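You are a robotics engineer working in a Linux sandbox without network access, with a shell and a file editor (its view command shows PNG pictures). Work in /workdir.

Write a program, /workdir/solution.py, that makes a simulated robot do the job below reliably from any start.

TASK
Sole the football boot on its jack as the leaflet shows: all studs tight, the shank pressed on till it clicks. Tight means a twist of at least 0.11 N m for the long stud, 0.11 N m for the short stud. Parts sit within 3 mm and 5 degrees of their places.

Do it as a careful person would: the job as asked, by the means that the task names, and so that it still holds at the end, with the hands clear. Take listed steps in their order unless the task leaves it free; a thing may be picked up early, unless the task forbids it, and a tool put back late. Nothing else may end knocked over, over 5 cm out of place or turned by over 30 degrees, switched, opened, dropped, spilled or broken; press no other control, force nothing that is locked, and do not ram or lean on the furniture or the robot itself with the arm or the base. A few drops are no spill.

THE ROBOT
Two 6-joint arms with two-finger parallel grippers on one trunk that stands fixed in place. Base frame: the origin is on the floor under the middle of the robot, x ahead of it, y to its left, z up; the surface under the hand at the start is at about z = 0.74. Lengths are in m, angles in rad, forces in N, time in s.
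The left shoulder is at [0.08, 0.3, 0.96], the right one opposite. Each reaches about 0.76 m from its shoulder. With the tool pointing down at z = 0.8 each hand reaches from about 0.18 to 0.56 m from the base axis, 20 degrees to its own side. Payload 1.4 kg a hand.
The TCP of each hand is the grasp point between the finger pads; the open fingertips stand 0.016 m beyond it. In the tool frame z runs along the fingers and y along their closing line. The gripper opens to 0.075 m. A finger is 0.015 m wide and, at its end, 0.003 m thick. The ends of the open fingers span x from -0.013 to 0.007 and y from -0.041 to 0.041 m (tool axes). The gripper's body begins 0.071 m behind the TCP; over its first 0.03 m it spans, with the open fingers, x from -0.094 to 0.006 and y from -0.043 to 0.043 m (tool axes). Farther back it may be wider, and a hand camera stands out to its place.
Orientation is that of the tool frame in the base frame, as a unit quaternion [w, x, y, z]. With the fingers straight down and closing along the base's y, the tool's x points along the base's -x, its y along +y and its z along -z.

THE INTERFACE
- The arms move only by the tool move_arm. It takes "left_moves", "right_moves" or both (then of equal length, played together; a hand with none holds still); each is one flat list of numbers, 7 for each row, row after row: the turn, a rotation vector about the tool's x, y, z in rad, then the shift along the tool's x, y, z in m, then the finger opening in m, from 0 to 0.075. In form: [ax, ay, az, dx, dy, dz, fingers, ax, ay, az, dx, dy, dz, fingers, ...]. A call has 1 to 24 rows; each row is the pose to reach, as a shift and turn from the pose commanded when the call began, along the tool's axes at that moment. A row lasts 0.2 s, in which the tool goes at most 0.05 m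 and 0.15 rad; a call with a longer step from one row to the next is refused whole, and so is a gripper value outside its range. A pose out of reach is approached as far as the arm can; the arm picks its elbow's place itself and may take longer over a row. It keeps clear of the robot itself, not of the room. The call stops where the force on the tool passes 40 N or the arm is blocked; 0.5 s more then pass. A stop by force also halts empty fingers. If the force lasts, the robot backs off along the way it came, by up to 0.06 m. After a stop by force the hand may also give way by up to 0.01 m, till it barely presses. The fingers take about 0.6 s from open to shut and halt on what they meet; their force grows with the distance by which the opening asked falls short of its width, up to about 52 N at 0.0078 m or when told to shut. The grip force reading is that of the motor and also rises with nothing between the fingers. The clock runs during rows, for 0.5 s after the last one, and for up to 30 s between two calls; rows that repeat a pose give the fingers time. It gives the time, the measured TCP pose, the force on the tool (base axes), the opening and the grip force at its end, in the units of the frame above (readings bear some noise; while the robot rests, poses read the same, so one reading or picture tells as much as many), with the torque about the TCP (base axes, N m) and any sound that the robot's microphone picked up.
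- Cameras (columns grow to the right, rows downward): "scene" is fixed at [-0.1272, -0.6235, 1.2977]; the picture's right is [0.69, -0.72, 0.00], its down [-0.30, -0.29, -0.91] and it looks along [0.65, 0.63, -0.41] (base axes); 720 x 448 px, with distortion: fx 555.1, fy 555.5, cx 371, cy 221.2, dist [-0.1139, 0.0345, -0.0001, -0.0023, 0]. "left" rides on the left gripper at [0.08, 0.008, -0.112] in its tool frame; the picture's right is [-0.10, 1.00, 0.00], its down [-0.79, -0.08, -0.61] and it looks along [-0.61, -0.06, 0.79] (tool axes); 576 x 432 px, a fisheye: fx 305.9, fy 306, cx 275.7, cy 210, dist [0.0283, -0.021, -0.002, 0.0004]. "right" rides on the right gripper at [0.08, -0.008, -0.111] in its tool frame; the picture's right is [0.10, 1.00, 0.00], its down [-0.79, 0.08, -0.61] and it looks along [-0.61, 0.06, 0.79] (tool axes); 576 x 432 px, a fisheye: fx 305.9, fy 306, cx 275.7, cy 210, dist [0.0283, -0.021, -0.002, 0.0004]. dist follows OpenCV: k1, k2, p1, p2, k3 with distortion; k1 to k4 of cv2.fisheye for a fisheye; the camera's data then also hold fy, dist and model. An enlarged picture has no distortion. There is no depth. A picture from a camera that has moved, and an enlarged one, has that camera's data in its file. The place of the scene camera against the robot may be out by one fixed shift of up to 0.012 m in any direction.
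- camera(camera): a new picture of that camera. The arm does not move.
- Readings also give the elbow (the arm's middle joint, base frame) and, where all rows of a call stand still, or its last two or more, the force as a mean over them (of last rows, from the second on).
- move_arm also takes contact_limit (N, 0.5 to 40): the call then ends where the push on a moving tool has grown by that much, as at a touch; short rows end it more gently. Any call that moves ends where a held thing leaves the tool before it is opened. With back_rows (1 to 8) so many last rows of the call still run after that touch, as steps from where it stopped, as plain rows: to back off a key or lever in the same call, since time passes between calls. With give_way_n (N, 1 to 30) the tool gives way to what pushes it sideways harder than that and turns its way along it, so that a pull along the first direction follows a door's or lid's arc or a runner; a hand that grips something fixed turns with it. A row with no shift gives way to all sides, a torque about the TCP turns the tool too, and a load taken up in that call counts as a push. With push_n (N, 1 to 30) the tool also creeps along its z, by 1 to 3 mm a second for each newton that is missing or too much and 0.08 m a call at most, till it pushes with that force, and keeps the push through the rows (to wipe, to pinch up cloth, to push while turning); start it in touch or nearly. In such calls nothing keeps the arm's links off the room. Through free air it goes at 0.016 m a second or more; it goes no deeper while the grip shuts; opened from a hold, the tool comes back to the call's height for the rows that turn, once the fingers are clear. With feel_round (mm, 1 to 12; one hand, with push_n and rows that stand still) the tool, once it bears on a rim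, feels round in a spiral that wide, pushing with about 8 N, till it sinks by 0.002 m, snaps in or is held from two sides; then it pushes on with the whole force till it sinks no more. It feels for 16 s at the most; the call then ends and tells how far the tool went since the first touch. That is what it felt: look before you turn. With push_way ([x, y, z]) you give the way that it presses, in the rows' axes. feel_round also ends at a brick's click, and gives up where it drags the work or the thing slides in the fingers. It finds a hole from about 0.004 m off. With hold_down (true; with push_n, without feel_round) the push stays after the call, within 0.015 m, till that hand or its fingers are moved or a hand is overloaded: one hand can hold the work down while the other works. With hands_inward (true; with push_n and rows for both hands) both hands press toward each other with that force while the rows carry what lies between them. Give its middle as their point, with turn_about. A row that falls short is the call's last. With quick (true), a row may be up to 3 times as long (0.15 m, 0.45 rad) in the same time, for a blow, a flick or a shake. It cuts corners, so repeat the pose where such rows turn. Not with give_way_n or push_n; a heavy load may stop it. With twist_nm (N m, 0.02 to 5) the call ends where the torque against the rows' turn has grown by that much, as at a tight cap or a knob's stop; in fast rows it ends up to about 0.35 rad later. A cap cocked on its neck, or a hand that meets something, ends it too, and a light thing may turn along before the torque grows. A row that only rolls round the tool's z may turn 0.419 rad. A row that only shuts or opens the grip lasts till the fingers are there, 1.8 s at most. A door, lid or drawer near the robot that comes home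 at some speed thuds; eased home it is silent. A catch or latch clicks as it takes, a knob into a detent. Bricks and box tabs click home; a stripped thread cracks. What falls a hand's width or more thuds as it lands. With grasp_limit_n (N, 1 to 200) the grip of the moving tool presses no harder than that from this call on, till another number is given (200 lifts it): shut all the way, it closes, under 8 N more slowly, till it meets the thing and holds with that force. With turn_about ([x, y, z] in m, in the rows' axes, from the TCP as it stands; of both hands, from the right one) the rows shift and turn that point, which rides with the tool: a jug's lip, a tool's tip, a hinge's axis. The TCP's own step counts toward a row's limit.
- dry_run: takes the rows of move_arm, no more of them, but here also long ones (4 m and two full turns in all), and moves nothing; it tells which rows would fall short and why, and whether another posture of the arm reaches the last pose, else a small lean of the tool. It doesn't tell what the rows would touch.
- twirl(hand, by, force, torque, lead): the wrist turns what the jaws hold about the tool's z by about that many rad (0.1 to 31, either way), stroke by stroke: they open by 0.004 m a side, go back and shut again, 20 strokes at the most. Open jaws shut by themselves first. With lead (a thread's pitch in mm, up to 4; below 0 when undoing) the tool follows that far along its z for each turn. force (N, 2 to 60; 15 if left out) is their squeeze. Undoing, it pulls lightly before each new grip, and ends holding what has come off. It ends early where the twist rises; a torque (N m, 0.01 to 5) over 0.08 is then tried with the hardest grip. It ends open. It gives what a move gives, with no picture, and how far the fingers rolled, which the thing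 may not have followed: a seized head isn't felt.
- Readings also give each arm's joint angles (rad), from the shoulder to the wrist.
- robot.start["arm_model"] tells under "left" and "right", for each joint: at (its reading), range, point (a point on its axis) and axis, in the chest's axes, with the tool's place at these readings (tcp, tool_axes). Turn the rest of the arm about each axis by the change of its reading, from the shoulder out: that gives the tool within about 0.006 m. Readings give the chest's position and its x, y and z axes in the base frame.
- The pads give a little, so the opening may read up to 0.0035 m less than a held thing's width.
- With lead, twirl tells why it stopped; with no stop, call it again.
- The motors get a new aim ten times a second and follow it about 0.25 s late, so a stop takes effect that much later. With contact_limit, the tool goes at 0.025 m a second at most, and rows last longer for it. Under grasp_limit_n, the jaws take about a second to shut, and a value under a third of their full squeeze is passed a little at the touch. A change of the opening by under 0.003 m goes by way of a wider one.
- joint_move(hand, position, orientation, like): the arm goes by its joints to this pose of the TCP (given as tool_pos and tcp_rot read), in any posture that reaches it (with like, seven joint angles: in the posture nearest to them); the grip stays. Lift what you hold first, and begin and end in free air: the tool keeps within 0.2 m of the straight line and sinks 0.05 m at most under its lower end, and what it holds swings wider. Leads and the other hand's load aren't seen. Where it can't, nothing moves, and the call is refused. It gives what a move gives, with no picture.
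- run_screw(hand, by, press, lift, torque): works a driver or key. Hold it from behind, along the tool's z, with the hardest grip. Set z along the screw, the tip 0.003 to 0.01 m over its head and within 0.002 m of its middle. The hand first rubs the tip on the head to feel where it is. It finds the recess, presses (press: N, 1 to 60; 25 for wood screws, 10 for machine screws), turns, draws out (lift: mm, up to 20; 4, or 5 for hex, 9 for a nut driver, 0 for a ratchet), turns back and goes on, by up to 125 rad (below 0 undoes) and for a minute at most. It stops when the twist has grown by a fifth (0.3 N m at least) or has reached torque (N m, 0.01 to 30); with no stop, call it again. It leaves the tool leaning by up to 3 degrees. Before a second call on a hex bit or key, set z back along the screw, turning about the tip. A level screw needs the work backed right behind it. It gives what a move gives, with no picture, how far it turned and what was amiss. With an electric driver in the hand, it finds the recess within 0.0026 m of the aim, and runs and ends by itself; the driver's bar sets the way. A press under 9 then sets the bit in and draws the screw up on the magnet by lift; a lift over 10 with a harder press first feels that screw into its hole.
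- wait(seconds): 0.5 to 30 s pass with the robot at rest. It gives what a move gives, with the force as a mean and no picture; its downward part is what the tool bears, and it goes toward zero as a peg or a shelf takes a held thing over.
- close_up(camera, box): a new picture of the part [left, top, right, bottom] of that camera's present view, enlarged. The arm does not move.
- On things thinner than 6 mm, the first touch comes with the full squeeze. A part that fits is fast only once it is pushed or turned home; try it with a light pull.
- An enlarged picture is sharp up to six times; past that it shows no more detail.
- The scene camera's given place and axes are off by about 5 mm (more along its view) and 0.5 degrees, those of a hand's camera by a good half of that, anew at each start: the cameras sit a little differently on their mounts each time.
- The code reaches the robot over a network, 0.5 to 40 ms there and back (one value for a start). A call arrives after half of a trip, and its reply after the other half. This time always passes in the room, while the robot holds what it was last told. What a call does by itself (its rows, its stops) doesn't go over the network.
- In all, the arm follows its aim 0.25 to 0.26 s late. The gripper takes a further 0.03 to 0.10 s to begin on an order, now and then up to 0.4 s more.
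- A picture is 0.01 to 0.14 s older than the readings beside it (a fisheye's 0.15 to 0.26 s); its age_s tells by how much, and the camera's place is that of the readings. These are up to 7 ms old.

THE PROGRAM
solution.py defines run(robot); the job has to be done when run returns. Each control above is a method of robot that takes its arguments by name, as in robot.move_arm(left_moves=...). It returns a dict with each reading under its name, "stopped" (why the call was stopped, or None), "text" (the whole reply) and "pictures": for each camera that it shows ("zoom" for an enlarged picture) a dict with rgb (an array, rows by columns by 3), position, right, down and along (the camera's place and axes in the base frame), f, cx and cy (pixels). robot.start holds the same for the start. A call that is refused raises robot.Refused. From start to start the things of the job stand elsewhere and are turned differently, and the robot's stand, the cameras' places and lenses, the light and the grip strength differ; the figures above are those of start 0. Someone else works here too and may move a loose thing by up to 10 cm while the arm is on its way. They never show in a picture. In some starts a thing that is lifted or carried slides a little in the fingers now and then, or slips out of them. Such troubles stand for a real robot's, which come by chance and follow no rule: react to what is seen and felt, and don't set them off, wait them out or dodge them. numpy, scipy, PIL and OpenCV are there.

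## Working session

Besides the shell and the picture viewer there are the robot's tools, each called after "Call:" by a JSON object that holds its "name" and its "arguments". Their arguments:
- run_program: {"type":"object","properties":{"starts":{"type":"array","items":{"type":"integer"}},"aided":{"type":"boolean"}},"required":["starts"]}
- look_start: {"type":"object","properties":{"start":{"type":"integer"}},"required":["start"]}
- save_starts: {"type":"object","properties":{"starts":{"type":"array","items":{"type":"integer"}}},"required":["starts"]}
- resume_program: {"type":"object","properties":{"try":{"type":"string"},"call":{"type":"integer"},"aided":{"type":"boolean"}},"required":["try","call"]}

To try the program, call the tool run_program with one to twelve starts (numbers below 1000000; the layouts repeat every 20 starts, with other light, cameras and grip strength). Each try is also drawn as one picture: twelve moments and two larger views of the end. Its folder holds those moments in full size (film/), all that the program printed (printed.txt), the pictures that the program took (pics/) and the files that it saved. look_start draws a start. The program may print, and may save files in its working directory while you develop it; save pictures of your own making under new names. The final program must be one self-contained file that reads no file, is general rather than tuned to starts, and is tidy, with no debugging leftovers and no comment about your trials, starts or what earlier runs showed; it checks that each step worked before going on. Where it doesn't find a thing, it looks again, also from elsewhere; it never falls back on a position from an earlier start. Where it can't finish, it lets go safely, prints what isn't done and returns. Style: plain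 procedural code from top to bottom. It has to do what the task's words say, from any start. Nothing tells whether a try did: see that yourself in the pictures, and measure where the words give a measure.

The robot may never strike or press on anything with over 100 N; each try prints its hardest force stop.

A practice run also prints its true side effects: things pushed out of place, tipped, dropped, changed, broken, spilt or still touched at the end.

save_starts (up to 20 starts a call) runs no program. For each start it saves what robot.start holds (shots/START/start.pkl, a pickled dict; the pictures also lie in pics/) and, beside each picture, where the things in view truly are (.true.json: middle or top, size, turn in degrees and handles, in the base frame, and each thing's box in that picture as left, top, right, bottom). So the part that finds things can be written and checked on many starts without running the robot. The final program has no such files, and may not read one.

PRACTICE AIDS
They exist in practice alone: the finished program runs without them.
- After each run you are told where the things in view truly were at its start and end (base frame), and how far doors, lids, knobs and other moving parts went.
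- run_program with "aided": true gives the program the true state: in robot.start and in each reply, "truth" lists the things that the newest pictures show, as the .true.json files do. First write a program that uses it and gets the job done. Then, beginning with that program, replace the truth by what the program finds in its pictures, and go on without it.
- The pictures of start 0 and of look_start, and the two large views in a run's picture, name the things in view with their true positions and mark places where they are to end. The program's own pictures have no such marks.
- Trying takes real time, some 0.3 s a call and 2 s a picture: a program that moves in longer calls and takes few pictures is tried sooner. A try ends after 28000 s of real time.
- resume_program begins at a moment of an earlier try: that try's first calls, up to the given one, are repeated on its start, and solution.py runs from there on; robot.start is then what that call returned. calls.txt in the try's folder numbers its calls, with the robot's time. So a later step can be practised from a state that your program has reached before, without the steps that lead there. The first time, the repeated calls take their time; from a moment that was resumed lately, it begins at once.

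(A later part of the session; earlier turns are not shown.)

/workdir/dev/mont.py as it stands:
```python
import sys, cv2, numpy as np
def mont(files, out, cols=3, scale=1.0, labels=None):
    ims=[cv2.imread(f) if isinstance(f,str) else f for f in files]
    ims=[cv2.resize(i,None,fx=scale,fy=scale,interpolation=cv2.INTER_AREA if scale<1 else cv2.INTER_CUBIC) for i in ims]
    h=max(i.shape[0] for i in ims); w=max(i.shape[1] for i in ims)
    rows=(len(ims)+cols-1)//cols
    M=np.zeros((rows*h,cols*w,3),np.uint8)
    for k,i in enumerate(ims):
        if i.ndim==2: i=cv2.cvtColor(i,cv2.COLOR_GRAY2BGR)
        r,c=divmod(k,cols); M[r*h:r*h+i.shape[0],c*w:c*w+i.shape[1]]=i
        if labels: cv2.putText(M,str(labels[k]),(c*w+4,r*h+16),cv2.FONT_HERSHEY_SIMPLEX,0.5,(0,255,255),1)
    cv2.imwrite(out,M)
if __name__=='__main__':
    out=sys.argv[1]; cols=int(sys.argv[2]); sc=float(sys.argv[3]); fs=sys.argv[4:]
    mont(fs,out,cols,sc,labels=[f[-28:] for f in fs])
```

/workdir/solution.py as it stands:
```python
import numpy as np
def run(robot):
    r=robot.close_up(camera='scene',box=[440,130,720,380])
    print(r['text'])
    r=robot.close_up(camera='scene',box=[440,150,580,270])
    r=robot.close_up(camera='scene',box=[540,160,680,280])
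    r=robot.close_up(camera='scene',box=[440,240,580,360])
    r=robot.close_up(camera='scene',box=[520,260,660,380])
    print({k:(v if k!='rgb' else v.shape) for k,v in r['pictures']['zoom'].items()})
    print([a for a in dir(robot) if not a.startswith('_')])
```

View /workdir/runs/002_start8/film.png

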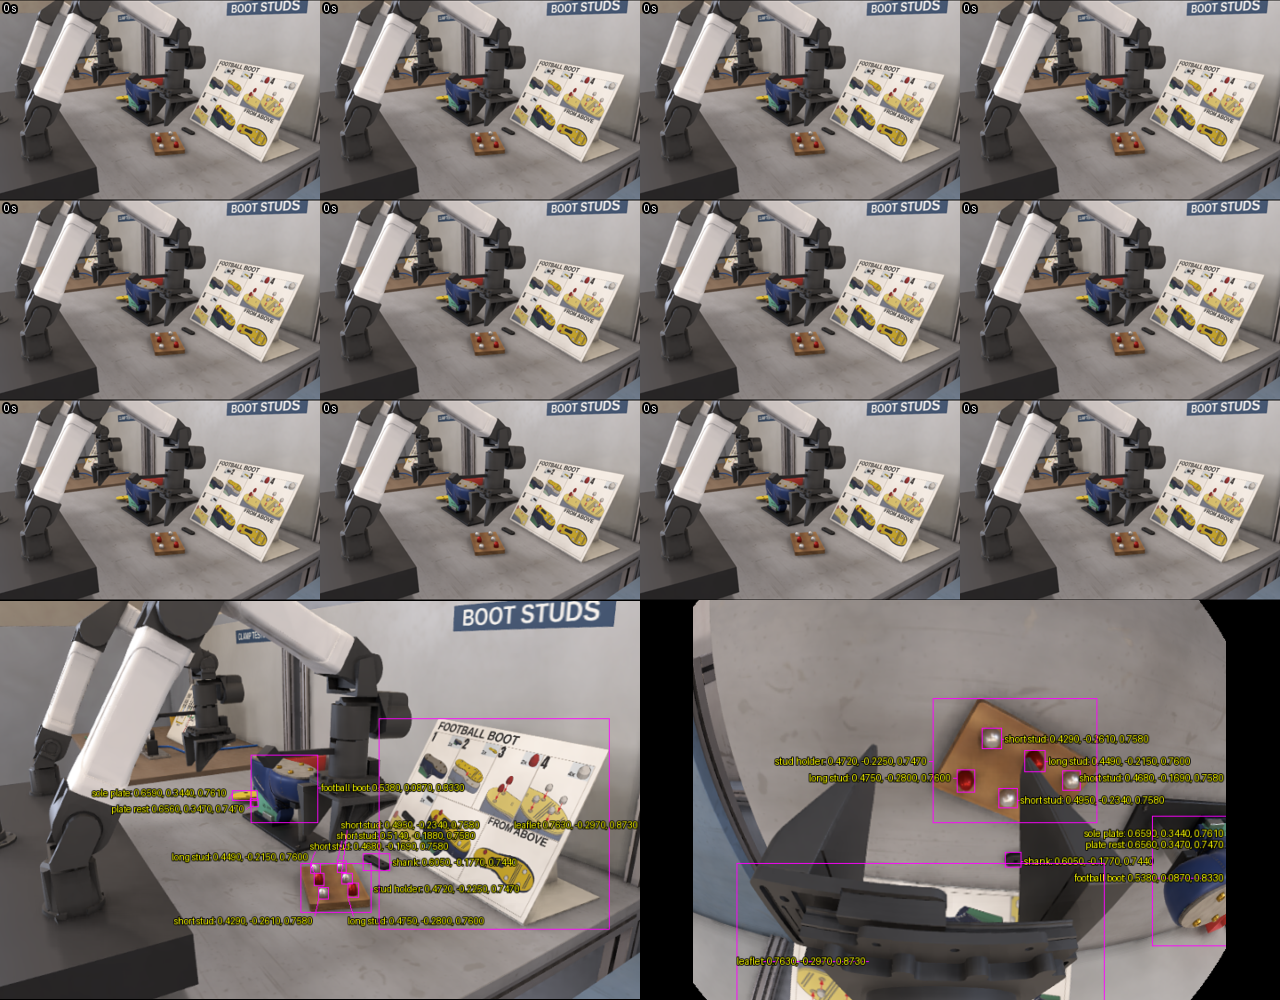

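```bash
cd /workdir; python3 dev/mont.py dev/m1.png 2 1.2 runs/002_start8/pics/00[2-5]_zoom.png
```

```text
(no output)
```

View /workdir/dev/m1.png

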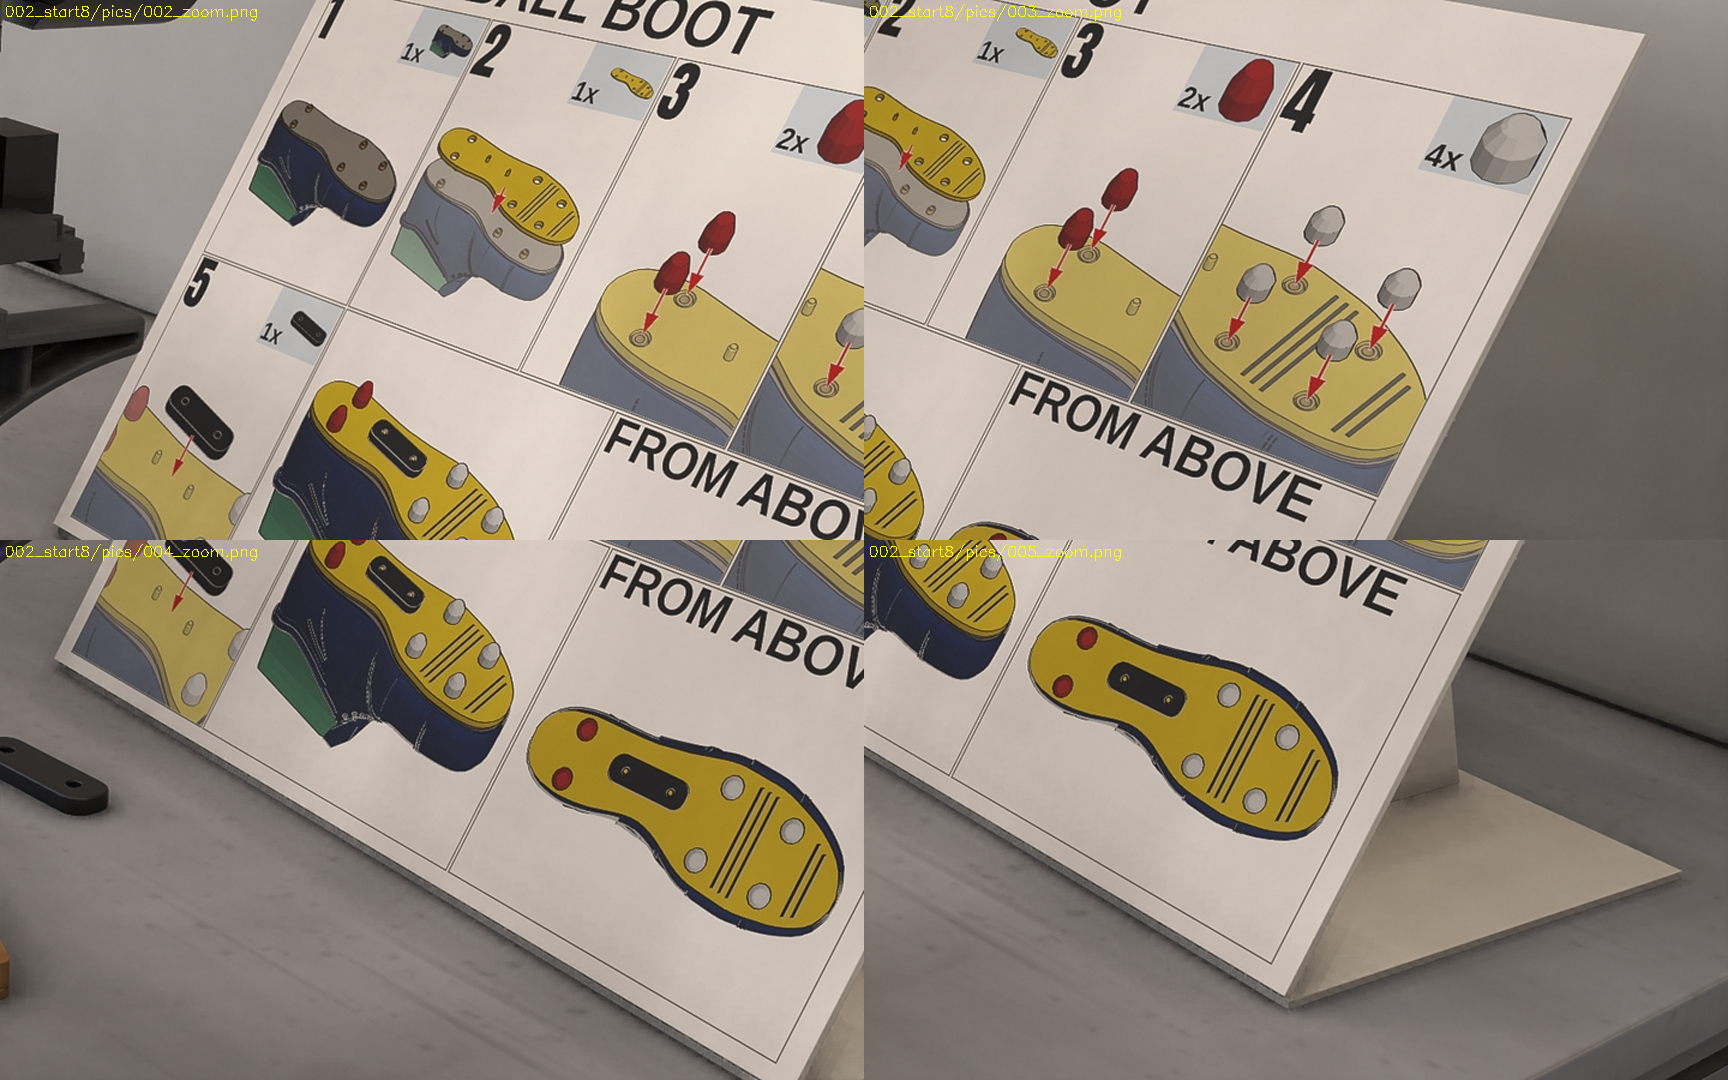

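```bash
cd /workdir; cat > dev/kin.py <<'E'
import numpy as np, pickle
from scipy.spatial.transform import Rotation as Rot
st=pickle.load(open('/workdir/shots/0/start.pkl','rb'))
AM=st['arm_model']; CH=np.array(st['chest position'])
def rv(v): return Rot.from_rotvec(v).as_matrix()
def fk(h,q,jac=False):
    m=AM[h]; R=np.eye(3); t=np.zeros(3); ax=[];pt=[]
    for i in range(7):
        a=np.array(m['axis'][i]); p=np.array(m['point'][i])
        ax.append(R@a); pt.append(R@p+t)
        Ri=rv(a*(q[i]-m['at'][i]))
        t=t+R@(p-Ri@p); R=R@Ri
    P=R@np.array(m['tcp'])+t; Q=R@np.array(m['tool_axes']).T
    if jac:
        J=np.array([np.r_[np.cross(a,P-p),a] for a,p in zip(ax,pt)]).T
        return P+CH,Q,J
    return P+CH,Q
def ik(h,P,Q,q0=None,it=60):
    m=AM[h]; q=np.array(m['at'] if q0 is None else q0,float); lo,hi=np.array(m['range']).T
    if q0 is None:
        a=np.arctan2(P[1]-m['point'][0][1],P[0]-0.06); q[0]=a*m['axis'][0][2]
    W=np.r_[1,1,1,.3,.3,.3]
    for k in range(it):
        p,R,J=fk(h,q,True)
        e=np.r_[P-p,Rot.from_matrix(Q@R.T).as_rotvec()]*W
        if np.linalg.norm(e)<1e-5: break
        J=J*W[:,None]
        dq=J.T@np.linalg.solve(J@J.T+1e-4*np.eye(6),e)
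        dq*=min(1,0.4/np.abs(dq).max())
        q=np.clip(q+dq,lo,hi)
    return q,np.linalg.norm(e)
DOWN=np.array([[-1,0,0],[0,1,0],[0,0,-1.]])
def ori(yaw,tilt=0,roll=0):
    return rv([0,0,np.radians(yaw)])@rv([0,-np.radians(tilt),0])@rv([np.radians(roll),0,0])@DOWN
if __name__=='__main__':
    print(ori(0,30)[:,2])
    pts={'heel near':(.518,.19,.915),'heel far':(.558,.19,.915),'mid near':(.51,.05,.915),'mid far':(.565,.05,.915),'toe near':(.515,-.01,.915),'toe far':(.56,-.01,.915),'waist':(.538,.12,.905)}
    for n,P in pts.items():
      for h in ['left','right']:
        print(n,h)
        for tilt in [0,10,20,30,40,50,60]:
            s=''
            for yaw in range(-150,151,10):
                q,e=ik(h,np.array(P),ori(yaw,tilt),it=30)
                s+= ('#' if q[3]<2.5 else '+') if e<5e-4 else '.'
            print('  ',tilt,s[:15],s[15],s[16:])
E
time python3 dev/kin.py
```

```text
[ 0.5        0.        -0.8660254]
heel near left
   0 ..#####........ . .....#####.....
   10 ..############# # ##########.....
   20 ....########### # ########.......
   30 .....########## # #######........
   40 .....########## # #######........
   50 ......######### # #######........
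   60 ......######### # ######.........
heel near right
   0 ............... . ...............
   10 ............... . ...............
   20 ............... . ...............
   30 ............... . ...............
   40 ............... . ...............
   50 ............... . ...##..........
   60 ............... . ########.......
heel far left
   0 ............... . ..........#....
   10 ............... . ...............
   20 .......######## # #####..........
   30 .......######## # ######.........
   40 ......######### # ######.........
   50 ......######### # ######.........
   60 ......######### # ######.........
heel far right
   0 ............... . ...............
   10 ............... . ...............
   20 ............... . ...............
   30 ............... . ...............
   40 ............... . ...............
   50 ............... . ...............
   60 ............... . ..####.........
mid near left
   0 ............... . ...............
   10 ............... . ...............
   20 ......######### # ###............
   30 .....########## # ####...........
   40 .....########## # ####...........
   50 .....########## # ####...........
   60 .....########## # ####...........
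mid near right
   0 ............... . ...............
   10 ............... . ...............
   20 ............... . ...............
   30 ............... . #######........
   40 ..............# # #########......
   50 .............## # ##########.....
   60 ............### # ##########.....
mid far left
   0 ............... . ...............
   10 ............... . ...............
   20 ............... . ...............
   30 .........###### # #..............
   40 .......######## # ###............
   50 ......######### # ###............
   60 ......######### # ####...........
mid far right
   0 ............... . ...............
   10 ............... . ...............
   20 ............... . ...............
   30 ............... . ...............
   40 ............... . ######.........
   50 ..............# # ########.......
   60 .............## # #########......
toe near left
   0 ............... . ...............
   10 ............... . ...............
   20 ............... . ...............
   30 .......######## # #..............
   40 ......######### # ##.............
   50 .....########## # ###............
   60 .....########## # ###............
toe near right
   0 ............... . ...............
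   10 ............... . ...............
   20 ............... . ...............
   30 .............## # #########......
   40 ............### # ##########.....
   50 ...........#### # ##########.....
   60 ...........#### # ##########.....
toe far left
   0 ............... . ...............
   10 ............... . ...............
   20 ............... . ...............
   30 ............... . ...............
   40 ........####### # #..............
   50 .......######## # ##.............
   60 ......######### # ###............
toe far right
   0 ............... . ...............
   10 ............... . ...............
   20 ............... . ...............
   30 ............... . #####..........
   40 .............## # ########.......
   50 ............### # #########......
   60 ............### # #########......
waist left
   0 .#............. . .........#.....
   10 ............... . ...............
   20 ......######### # #####..........
   30 ......######### # #####..........
   40 .....########## # #####..........
   50 .....########## # #####..........
   60 ......######### # #####..........
waist right
   0 ............... . ...............
   10 ............... . ...............
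   20 ............... . ...............
   30 ............... . ...............
   40 ............... . ...............
   50 ............... . ########.......
   60 ..............# # #########......
real	0m26.827s
user	0m26.834s
sys	0m0.088s
```

```bash
cd /workdir; cat > dev/lib0.py <<'E'
import numpy as np, pickle, time
from scipy.spatial.transform import Rotation as Rot
DOWN=np.array([[-1,0,0],[0,1,0],[0,0,-1.]])
def rv(v): return Rot.from_rotvec(v).as_matrix()
def logR(R): return Rot.from_matrix(R).as_rotvec()
def ori(yaw,tilt=0,roll=0):
    return rv([0,0,np.radians(yaw)])@rv([0,-np.radians(tilt),0])@rv([np.radians(roll),0,0])@DOWN
S={}
LOG=[]
def q2R(q): return Rot.from_quat([q[1],q[2],q[3],q[0]]).as_matrix()
def R2q(R):
    x,y,z,w=Rot.from_matrix(R).as_quat(); return [float(w),float(x),float(y),float(z)]
def note(r):
    S['r']=r
    return r
def pose(h): return np.array(S['r'][h+'_tool_pos']), q2R(S['r'][h+'_tcp_rot'])
def init(robot):
    S['robot']=robot; S['r']=robot.start
    S['cmd']={h:pose(h) for h in ('left','right')}
    S['grip']={h:robot.start[h+'_gripper_width'] for h in ('left','right')}
def go(h,P,R,g=None,step=0.03,astep=0.12,hold=0,**kw):
    robot=S['robot']
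    if g is not None: S['grip'][h]=g
    P0,R0=S['cmd'][h]; P=np.array(P,float)
    w=logR(R0.T@R)
    n=max(1,int(np.ceil(max(np.linalg.norm(P-P0)/step,np.linalg.norm(w)/astep))))
    pts=[(P0+(P-P0)*k/n,R0@rv(w*k/n)) for k in range(1,n+1)]+[(P,R)]*hold
    while pts:
        Pc,Rc=S['cmd'][h]; ch=pts[:24]; pts=pts[24:]
        rows=[]
        for p,r_ in ch: rows+=list(logR(Rc.T@r_))+list(Rc.T@(p-Pc))+[S['grip'][h]]
        r=note(robot.move_arm(**{h+'_moves':[float(x) for x in rows]},**kw))
        S['cmd'][h]=ch[-1]
        if r['stopped']:
            print('STOPPED',r['stopped']); S['cmd'][h]=pose(h); break
    p,q=pose(h)
    print(h,'t=%.1f'%r['time_s'],'err mm',np.round((p-P)*1000,1),'deg',np.round(np.degrees(logR(q@R.T)),2),'F',r[h+'_contact_force'],'T',r[h+'_ft_torque'],'w',r[h+'_gripper_width'])
    return r
def snap(cam,name,box=None):
    robot=S['robot']
    r=robot.camera(camera=cam) if box is None else robot.close_up(camera=cam,box=box)
    p=r['pictures'][cam if box is None else 'zoom']
    LOG.append(dict(name=name,cam=cam,box=box,pic=p,read={k:v for k,v in S['r'].items() if k not in('pictures',)},cmd=dict(S['cmd'])))
    return p
def dump():
    pickle.dump(LOG,open('log.pkl','wb'))
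E
cat > dev/e1.py <<'E'
def run(robot):
    init(robot)
    r=go('left',[0.45,0.33,0.98],ori(0))
    print(r['text']); print(r.keys(), r['pictures'].keys())
    r=go('left',[0.50,0.36,0.90],ori(0,-10)); snap('left','plate')
    snap('left','plate_z',[140,0,460,240])
    go('left',[0.45,0.3,1.0],ori(0))
    go('left',[0.48,0.15,1.0],ori(-20,10)); r=robot.camera(camera='left'); print(r['text'], r.keys())
    snap('left','boot')
    snap('left','boot_z',[140,0,460,240])
    go('right',[0.45,-0.17,0.82],ori(0)); snap('right','studs'); snap('right','studs_z',[200,80,400,230])
    snap('right','studs_z',[240,100,340,175])
    go('right',[0.50,-0.2,0.90],ori(20)); snap('right','shank')
    go('right',[0.48,-0.08,1.0],ori(70,20)); snap('right','boot2');snap('right','boot2_z',[140,80,460,320])
    snap('left','boot')
    dump()
E
cat dev/lib0.py dev/e1.py > solution.py
```

```text
(no output)
```

Call:
{"name": "run_program", "arguments": {"starts": [0], "aided": true}}

```text
start 0: the program ran to its end; ended at 11 s after 19 calls; force stops 0; side effects: none; picture: runs/003_start0/film.png
truly, at the start (base frame, m): sole plate middle [0.556, 0.372, 0.761], turned 24.0 degrees; long stud middle [0.414, -0.147, 0.76], turned -93.0 degrees; long stud middle [0.461, -0.2, 0.76], turned -93.0 degrees; short stud middle [0.417, -0.097, 0.758], turned -93.0 degrees; short stud middle [0.411, -0.197, 0.758], turned -93.0 degrees; short stud middle [0.467, -0.1, 0.758], turned -93.0 degrees; short stud middle [0.464, -0.15, 0.758], turned -93.0 degrees; shank middle [0.595, -0.109, 0.744], turned -58.0 degrees; stud holder middle [0.439, -0.149, 0.747], turned -93.0 degrees; plate rest middle [0.552, 0.373, 0.747], turned 24.0 degrees; football boot middle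 [0.538, 0.087, 0.833], turned -90.0 degrees; leaflet middle [0.788, -0.168, 0.873], turned -91.0 degrees
truly, at the end (base frame, m): sole plate middle [0.556, 0.372, 0.761], turned 24.0 degrees; long stud middle [0.414, -0.147, 0.76], turned -93.0 degrees; long stud middle [0.461, -0.2, 0.76], turned -93.0 degrees; short stud middle [0.417, -0.097, 0.758], turned -93.0 degrees; short stud middle [0.411, -0.197, 0.758], turned -93.0 degrees; short stud middle [0.467, -0.1, 0.758], turned -93.0 degrees; short stud middle [0.464, -0.15, 0.758], turned -93.0 degrees; shank middle [0.595, -0.109, 0.744], turned -58.0 degrees; football boot middle [0.538, 0.087, 0.833], turned -90.0 degrees; stud holder middle [0.439, -0.149, 0.747], turned -93.0 degrees; leaflet middle [0.788, -0.168, 0.873], turned -91.0 degrees; plate rest middle [0.552, 0.373, 0.747], turned 24.0 degrees
left t=1.4 err mm [-2.5 -0.5 -1. ] deg [ 0.23 -0.69  0.  ] F [-7.2, -0.8, -1.7] T [0.01, -0.07, 0.06] w 0.075
time_s: 1.4
left_tool_pos: [0.4475, 0.3295, 0.979]
left_tcp_rot: [0.006, 0.0, 1.0, 0.002]
left_contact_force: [-7.2, -0.8, -1.7]
left_ft_torque: [0.01, -0.07, 0.06]
left_gripper_width: 0.075
left_finger_force: 0.1
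left_joint angles: [-0.068, 0.663, 0.0, 0.941, 1.525, 1.574, -0.068]
left_elbow: [0.2398, 0.3152, 1.1665]
right_tool_pos: [0.3931, -0.2993, 0.8839]
right_tcp_rot: [-0.009, -0.004, 1.0, -0.002]
right_contact_force: [-0.3, -0.6, -0.6]
right_ft_torque: [0.01, -0.03, -0.01]
right_gripper_width: 0.075
right_finger_force: 0.1
right_joint angles: [0.003, 0.469, 0.0, 1.63, 1.059, 1.574, -0.003]
right_elbow: [0.1988, -0.2997, 1.1966]
left joints allow a turn about the tool's z of: [0.0, 0.0]
chest position: [-0.0, -0.0, 0.96]
chest axes: [[1.0, 0.0, 0.0], [0.0, 1.0, 0.0], [0.0, 0.0, 1.0]]
dict_keys(['stopped', 'text', 'time_s', 'left_tool_pos', 'left_tcp_rot', 'left_contact_force', 'left_ft_torque', 'left_gripper_width', 'left_finger_force', 'left_joint angles', 'left_elbow', 'right_tool_pos', 'right_tcp_rot', 'right_contact_force', 'right_ft_torque', 'right_gripper_width', 'right_finger_force', 'right_joint angles', 'right_elbow', "left joints allow a turn about the tool's z of", 'chest position', 'chest axes', 'truth', 'pictures']) dict_keys([])
left t=2.1 err mm [-52.1 -30.7  79. ] deg [  0.23 -10.8   -0.02] F [-3.0, -0.8, -0.5] T [-0.03, -0.04, 0.04] w 0.075
left t=3.6 err mm [-66.8 -28.2  65.5] deg [ -0.34 -10.91  -0.11] F [2.8, 0.7, 1.9] T [0.02, -0.06, -0.01] w 0.075
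left t=5.3 err mm [-69.3 -28.3  73.2] deg [ -0.39 -10.16   0.16] F [-3.0, 2.2, -2.3] T [-0.03, -0.01, 0.0] w 0.075
taken dict_keys(['stopped', 'text', 'taken', 'truth', 'pictures'])
right t=7.1 err mm [-1.  -0.4  1.8] deg [0. 0. 0.] F [-6.0, -1.4, 0.2] T [-0.01, -0.03, 0.03] w 0.075
right t=8.4 err mm [-2.5  0.3  0.9] deg [-0.1   0.56  0.17] F [-6.5, -1.8, 0.0] T [-0.02, -0.04, -0.06] w 0.075
right t=10.6 err mm [ 0.6 -1.6 -4.8] deg [-0.73  0.43 -0.47] F [-5.1, -1.9, -3.6] T [0.03, -0.02, 0.01] w 0.075
```

```bash
cd /workdir; ls runs/003_start0 runs/003_start0/pics; cat runs/003_start0/calls.txt; python3 dev/mont.py dev/m1.png 3 1 $(ls runs/003_start0/pics/*.png | tail -n +4)
```

```text
runs/003_start0:
calls.txt
film
film.png
log.pkl
pics
printed.txt
solution.py

runs/003_start0/pics:
000_left.json
000_left.png
000_right.json
000_right.png
000_scene.json
000_scene.png
003_left.json
003_left.png
004_zoom.json
004_zoom.png
008_left.json
008_left.png
009_left.json
009_left.png
010_zoom.json
010_zoom.png
012_right.json
012_right.png
013_zoom.json
013_zoom.png
014_zoom.json
014_zoom.png
016_right.json
016_right.png
019_right.json
019_right.png
020_zoom.json
020_zoom.png
021_left.json
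021_left.png
1 1.4 s move_arm
2 2.1 s move_arm
3 2.1 s camera
4 2.1 s close_up
5 3.6 s move_arm
6 5.3 s move_arm
7 5.3 s camera
8 5.3 s camera
9 5.3 s close_up
10 7.1 s move_arm
11 7.1 s camera
12 7.1 s close_up
13 7.1 s close_up
14 8.4 s move_arm
15 8.4 s camera
16 10.6 s move_arm
17 10.6 s camera
18 10.6 s close_up
19 10.6 s camera
```

View /workdir/dev/m1.png

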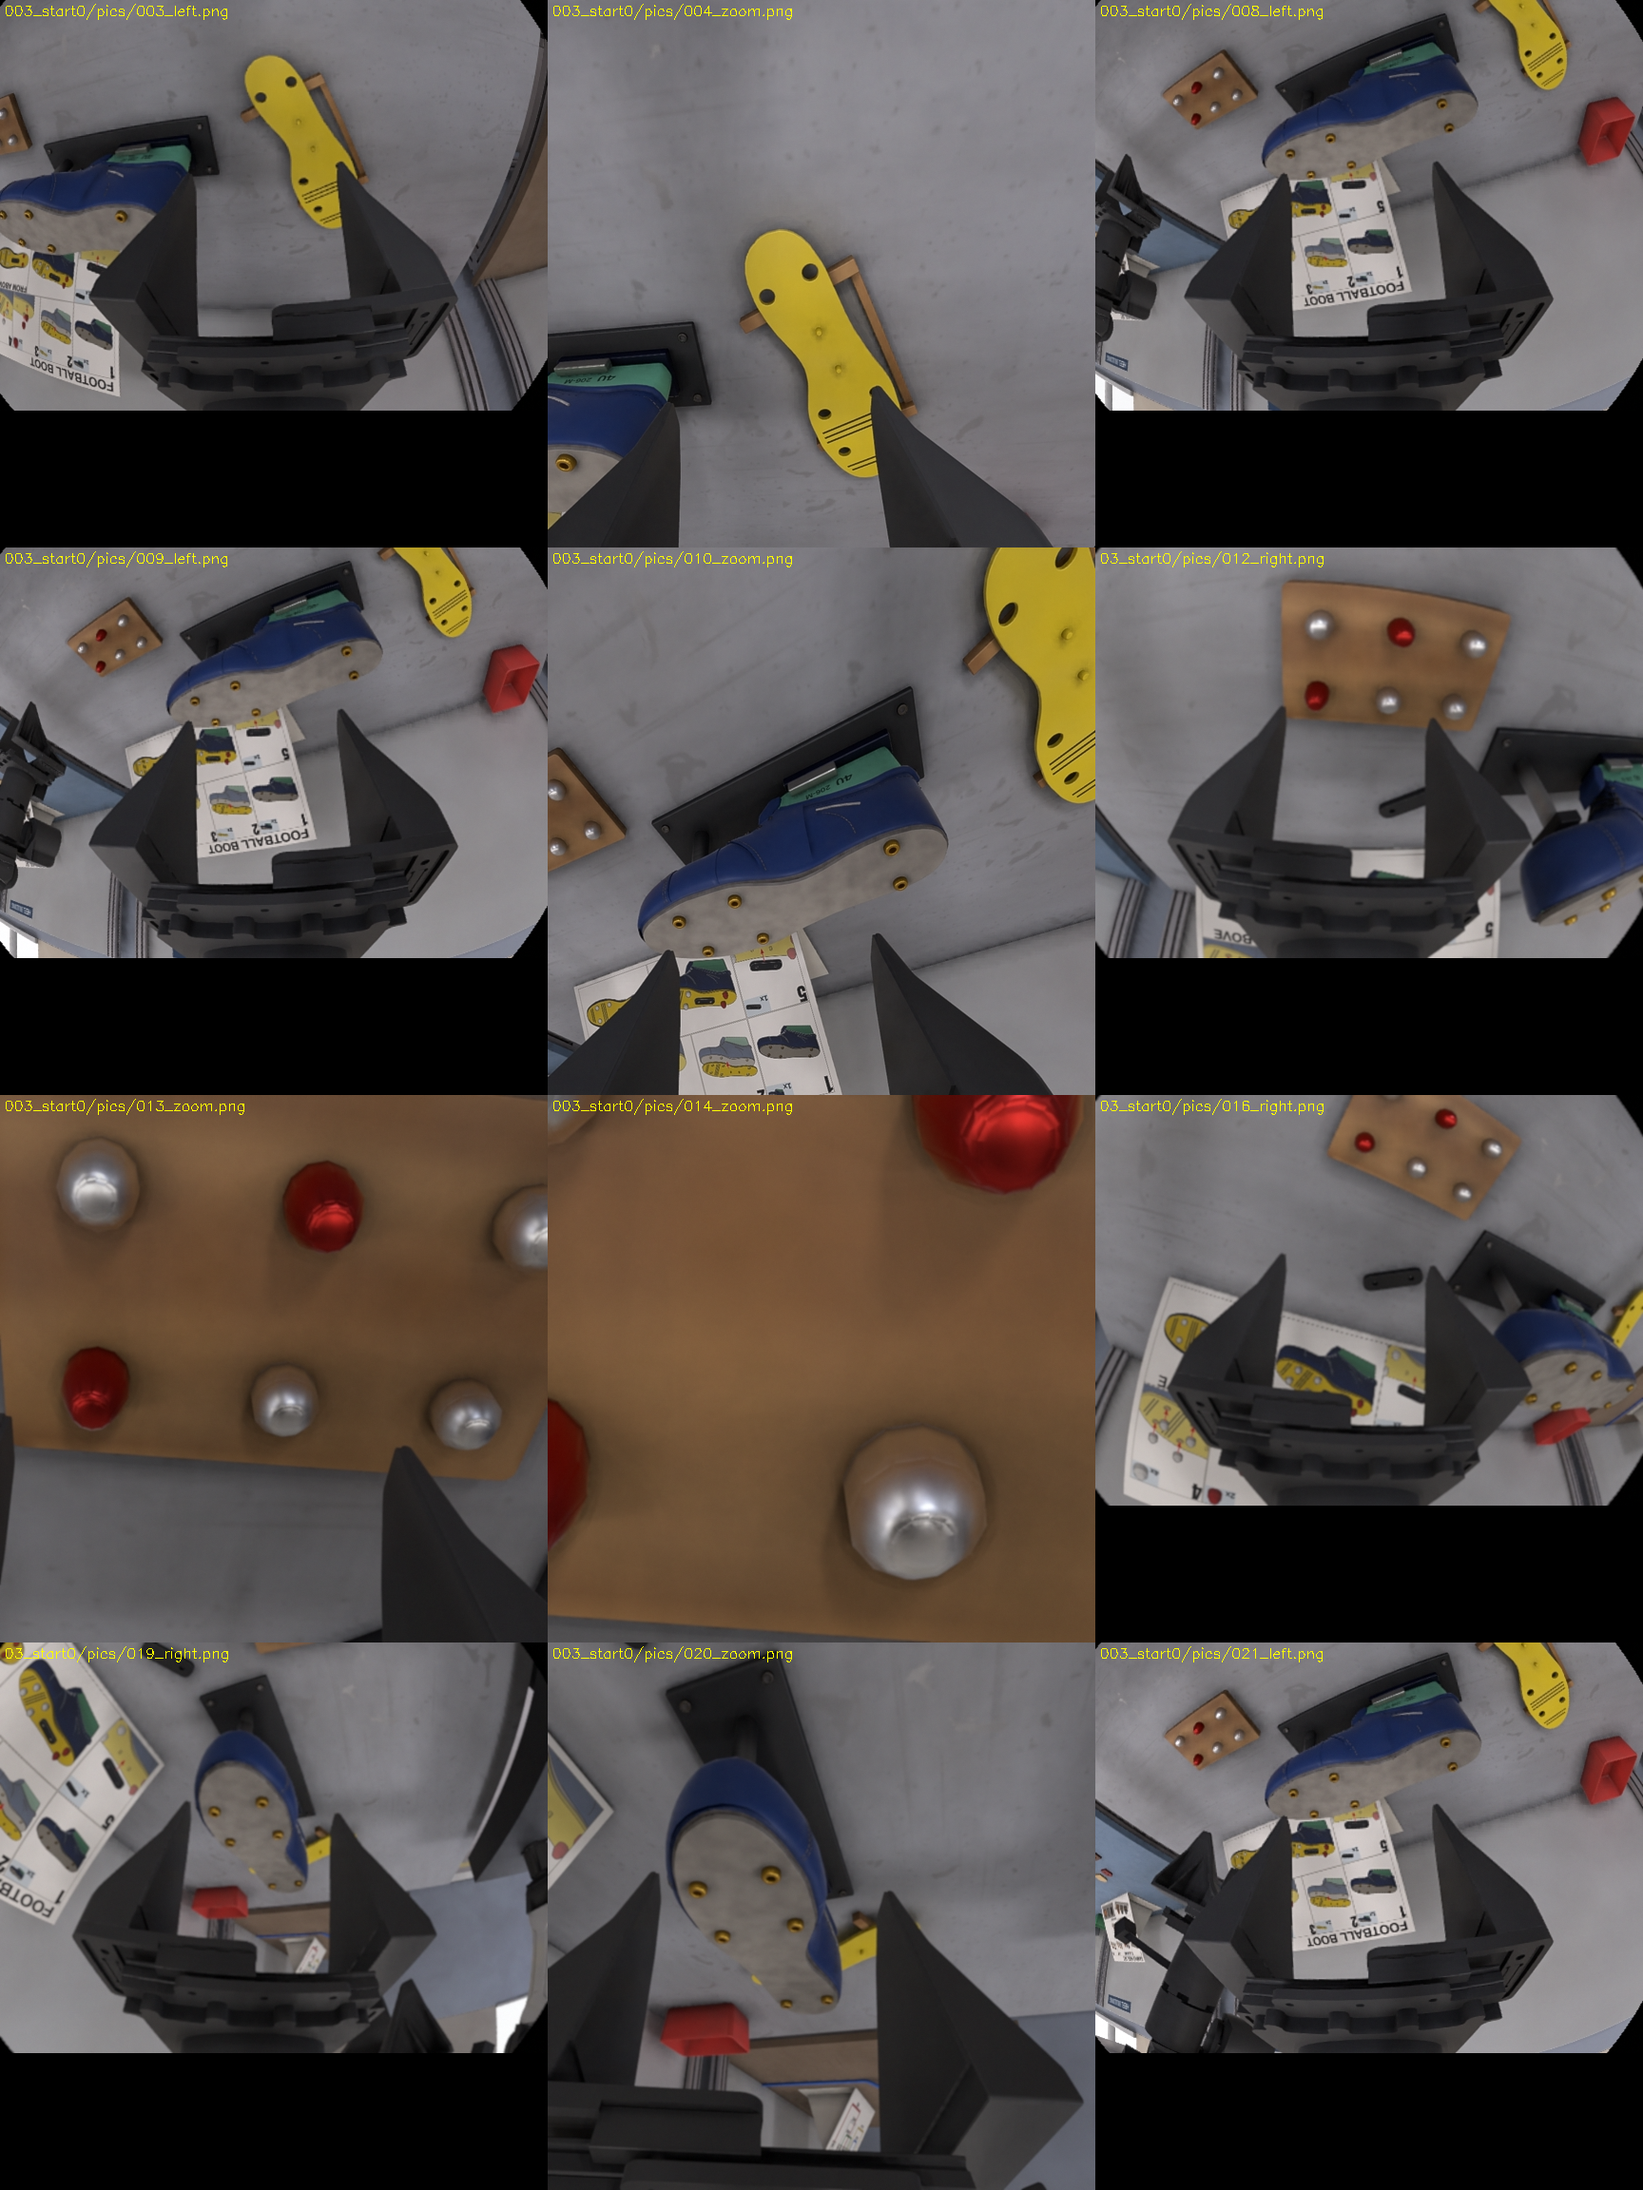

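```bash
cd /workdir; python3 -c "
import pickle
L=pickle.load(open('runs/003_start0/log.pkl','rb'))
for l in L:
    p=l['pic']; print(l['name'],l['box'],p['rgb'].shape,{k:v for k,v in p.items() if k!='rgb'})
print(L[-1]['read']['truth'])
print(L[0]['read']['text'])
"
```

```text
plate None (432, 576, 3) {'position': array([0.3663, 0.3366, 1.0892]), 'right': array([0.0962, 0.9954, 0.0049]), 'down': array([ 0.7792, -0.0784,  0.6219]), 'along': array([ 0.6194, -0.0561, -0.7831]), 'f': 305.9, 'cx': 275.7, 'cy': 210.0, 'fy': 306.0, 'dist': array([ 0.0283, -0.021 , -0.002 ,  0.0004]), 'model': 'fisheye', 'age_s': 0.16}
plate_z [140, 0, 460, 240] (576, 576, 3) {'position': array([0.3663, 0.3366, 1.0892]), 'right': array([0.0962, 0.9954, 0.0049]), 'down': array([ 0.7792, -0.0784,  0.6219]), 'along': array([ 0.6194, -0.0561, -0.7831]), 'f': 408.1, 'cx': 232.5, 'cy': 460.7, 'age_s': 0.17}
boot None (432, 576, 3) {'position': array([0.3057, 0.1627, 1.1515]), 'right': array([0.4188, 0.9039, 0.0871]), 'down': array([ 0.463 , -0.2951,  0.8358]), 'along': array([ 0.7812, -0.3097, -0.5421]), 'f': 305.9, 'cx': 275.7, 'cy': 210.0, 'fy': 306.0, 'dist': array([ 0.0283, -0.021 , -0.002 ,  0.0004]), 'model': 'fisheye', 'age_s': 0.182}
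boot_z [140, 0, 460, 240] (576, 576, 3) {'position': array([0.3057, 0.1627, 1.1515]), 'right': array([0.4188, 0.9039, 0.0871]), 'down': array([ 0.463 , -0.2951,  0.8358]), 'along': array([ 0.7812, -0.3097, -0.542 ]), 'f': 408.1, 'cx': 232.5, 'cy': 460.7, 'age_s': 0.159}
studs None (432, 576, 3) {'position': array([ 0.3701, -0.1785,  0.9336]), 'right': array([-9.790e-02,  9.952e-01,  4.000e-04]), 'down': array([0.7875, 0.0771, 0.6115]), 'along': array([ 0.6085,  0.0602, -0.7913]), 'f': 305.9, 'cx': 275.7, 'cy': 210.0, 'fy': 306.0, 'dist': array([ 0.0283, -0.021 , -0.002 ,  0.0004]), 'model': 'fisheye', 'age_s': 0.213}
studs_z [200, 80, 400, 230] (576, 576, 3) {'position': array([ 0.3702, -0.1785,  0.9336]), 'right': array([-9.790e-02,  9.952e-01,  5.000e-04]), 'down': array([0.7874, 0.0771, 0.6117]), 'along': array([ 0.6086,  0.0603, -0.7911]), 'f': 795.4, 'cx': 212.6, 'cy': 450.2, 'age_s': 0.223}
studs_z [240, 100, 340, 175] (576, 576, 3) {'position': array([ 0.3702, -0.1785,  0.9336]), 'right': array([-9.790e-02,  9.952e-01,  6.000e-04]), 'down': array([0.7873, 0.077 , 0.6118]), 'along': array([ 0.6088,  0.0604, -0.791 ]), 'f': 1674.4, 'cx': 204.0, 'cy': 701.9, 'age_s': 0.233}
shank None (432, 576, 3) {'position': array([ 0.4276, -0.2348,  1.0132]), 'right': array([-0.4353,  0.9003,  0.0034]), 'down': array([0.7186, 0.3452, 0.6037]), 'along': array([ 0.5423,  0.2653, -0.7972]), 'f': 305.9, 'cx': 275.7, 'cy': 210.0, 'fy': 306.0, 'dist': array([ 0.0283, -0.021 , -0.002 ,  0.0004]), 'model': 'fisheye', 'age_s': 0.234}
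boot2 None (432, 576, 3) {'position': array([ 0.45  , -0.1899,  1.0742]), 'right': array([-0.9645,  0.2622, -0.0291]), 'down': array([0.1199, 0.5339, 0.837 ]), 'along': array([ 0.2351,  0.8039, -0.5464]), 'f': 305.9, 'cx': 275.7, 'cy': 210.0, 'fy': 306.0, 'dist': array([ 0.0283, -0.021 , -0.002 ,  0.0004]), 'model': 'fisheye', 'age_s': 0.221}
boot2_z [140, 80, 460, 320] (576, 576, 3) {'position': array([ 0.45  , -0.1899,  1.0742]), 'right': array([-0.9645,  0.2622, -0.0291]), 'down': array([0.1199, 0.5339, 0.837 ]), 'along': array([ 0.2351,  0.8039, -0.5464]), 'f': 465.8, 'cx': 234.8, 'cy': 308.5, 'age_s': 0.231}
boot None (432, 576, 3) {'position': array([0.3056, 0.1628, 1.1526]), 'right': array([0.4192, 0.9038, 0.0862]), 'down': array([ 0.4593, -0.293 ,  0.8386]), 'along': array([ 0.7832, -0.3119, -0.5379]), 'f': 305.9, 'cx': 275.7, 'cy': 210.0, 'fy': 306.0, 'dist': array([ 0.0283, -0.021 , -0.002 ,  0.0004]), 'model': 'fisheye', 'age_s': 0.152}
[{'name': 'sole plate', 'centre': [0.556, 0.372, 0.761], 'size': [0.28, 0.092, 0.014], 'yaw': 24.0, 'tilt': 0, 'foot_top_z': [0.754, 0.767]}, {'name': 'long stud', 'centre': [0.414, -0.147, 0.76], 'size': [0.018, 0.018, 0.025], 'yaw': -93.0, 'tilt': 0, 'foot_top_z': [0.748, 0.773]}, {'name': 'long stud', 'centre': [0.461, -0.2, 0.76], 'size': [0.018, 0.018, 0.025], 'yaw': -93.0, 'tilt': 0, 'foot_top_z': [0.748, 0.773]}, {'name': 'short stud', 'centre': [0.417, -0.097, 0.758], 'size': [0.018, 0.018, 0.021], 'yaw': -93.0, 'tilt': 0, 'foot_top_z': [0.748, 0.769]}, {'name': 'short stud', 'centre': [0.411, -0.197, 0.758], 'size': [0.018, 0.018, 0.021], 'yaw': -93.0, 'tilt': 0, 'foot_top_z': [0.748, 0.769]}, {'name': 'short stud', 'centre': [0.467, -0.1, 0.758], 'size': [0.018, 0.018, 0.021], 'yaw': -93.0, 'tilt': 0, 'foot_top_z': [0.748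, 0.769]}, {'name': 'short stud', 'centre': [0.464, -0.15, 0.758], 'size': [0.018, 0.018, 0.021], 'yaw': -93.0, 'tilt': 0, 'foot_top_z': [0.748, 0.769]}, {'name': 'shank', 'centre': [0.595, -0.109, 0.744], 'size': [0.07, 0.022, 0.008], 'yaw': -58.0, 'tilt': 0, 'foot_top_z': [0.74, 0.748]}, {'name': 'football boot', 'centre': [0.538, 0.087, 0.833], 'size': [0.28, 0.103, 0.15], 'yaw': -90.0, 'tilt': 0, 'foot_top_z': [0.758, 0.908]}, {'name': 'stud holder', 'centre': [0.439, -0.149, 0.747], 'size': [0.15, 0.1, 0.014], 'yaw': -93.0, 'tilt': 0, 'foot_top_z': [0.74, 0.754]}, {'name': 'leaflet', 'centre': [0.788, -0.168, 0.873], 'size': [0.42, 0.193, 0.265], 'yaw': -91.0, 'tilt': 0, 'foot_top_z': [0.74, 1.005]}, {'name': 'plate rest', 'centre': [0.552, 0.373, 0.747], 'size': [0.172, 0.11, 0.014], 'yaw': 24.0, 'tilt': 0, 'foot_top_z': [0.74, 0.754]}]
time_s: 2.1
left_tool_pos: [0.4479, 0.3293, 0.979]
left_tcp_rot: [0.007, 0.0, 1.0, 0.002]
left_contact_force: [-3.0, -0.8, -0.5]
left_ft_torque: [-0.03, -0.04, 0.04]
left_gripper_width: 0.075
left_finger_force: 0.0
left_joint angles: [-0.066, 0.663, 0.0, 0.939, 1.524, 1.574, -0.066]
left_elbow: [0.2398, 0.3152, 1.1665]
left hand out of reach, approached as far as the arm can: row 1 (row 1: joint 4 at its end (1 is at the shoulder); short by 0.024 m and 0.052 rad)
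right_tool_pos: [0.3931, -0.2993, 0.8839]
right_tcp_rot: [-0.009, -0.004, 1.0, -0.002]
right_contact_force: [-1.1, 0.5, -0.2]
right_ft_torque: [-0.02, 0.02, 0.04]
right_gripper_width: 0.075
right_finger_force: 0.0
right_joint angles: [0.003, 0.469, 0.0, 1.63, 1.058, 1.574, -0.003]
right_elbow: [0.1988, -0.2997, 1.1966]
left joints allow a turn about the tool's z of: [1.92, -2.094]
chest position: [-0.0, -0.0, 0.96]
chest axes: [[1.0, 0.0, 0.0], [0.0, 1.0, 0.0], [0.0, 0.0, 1.0]]
```

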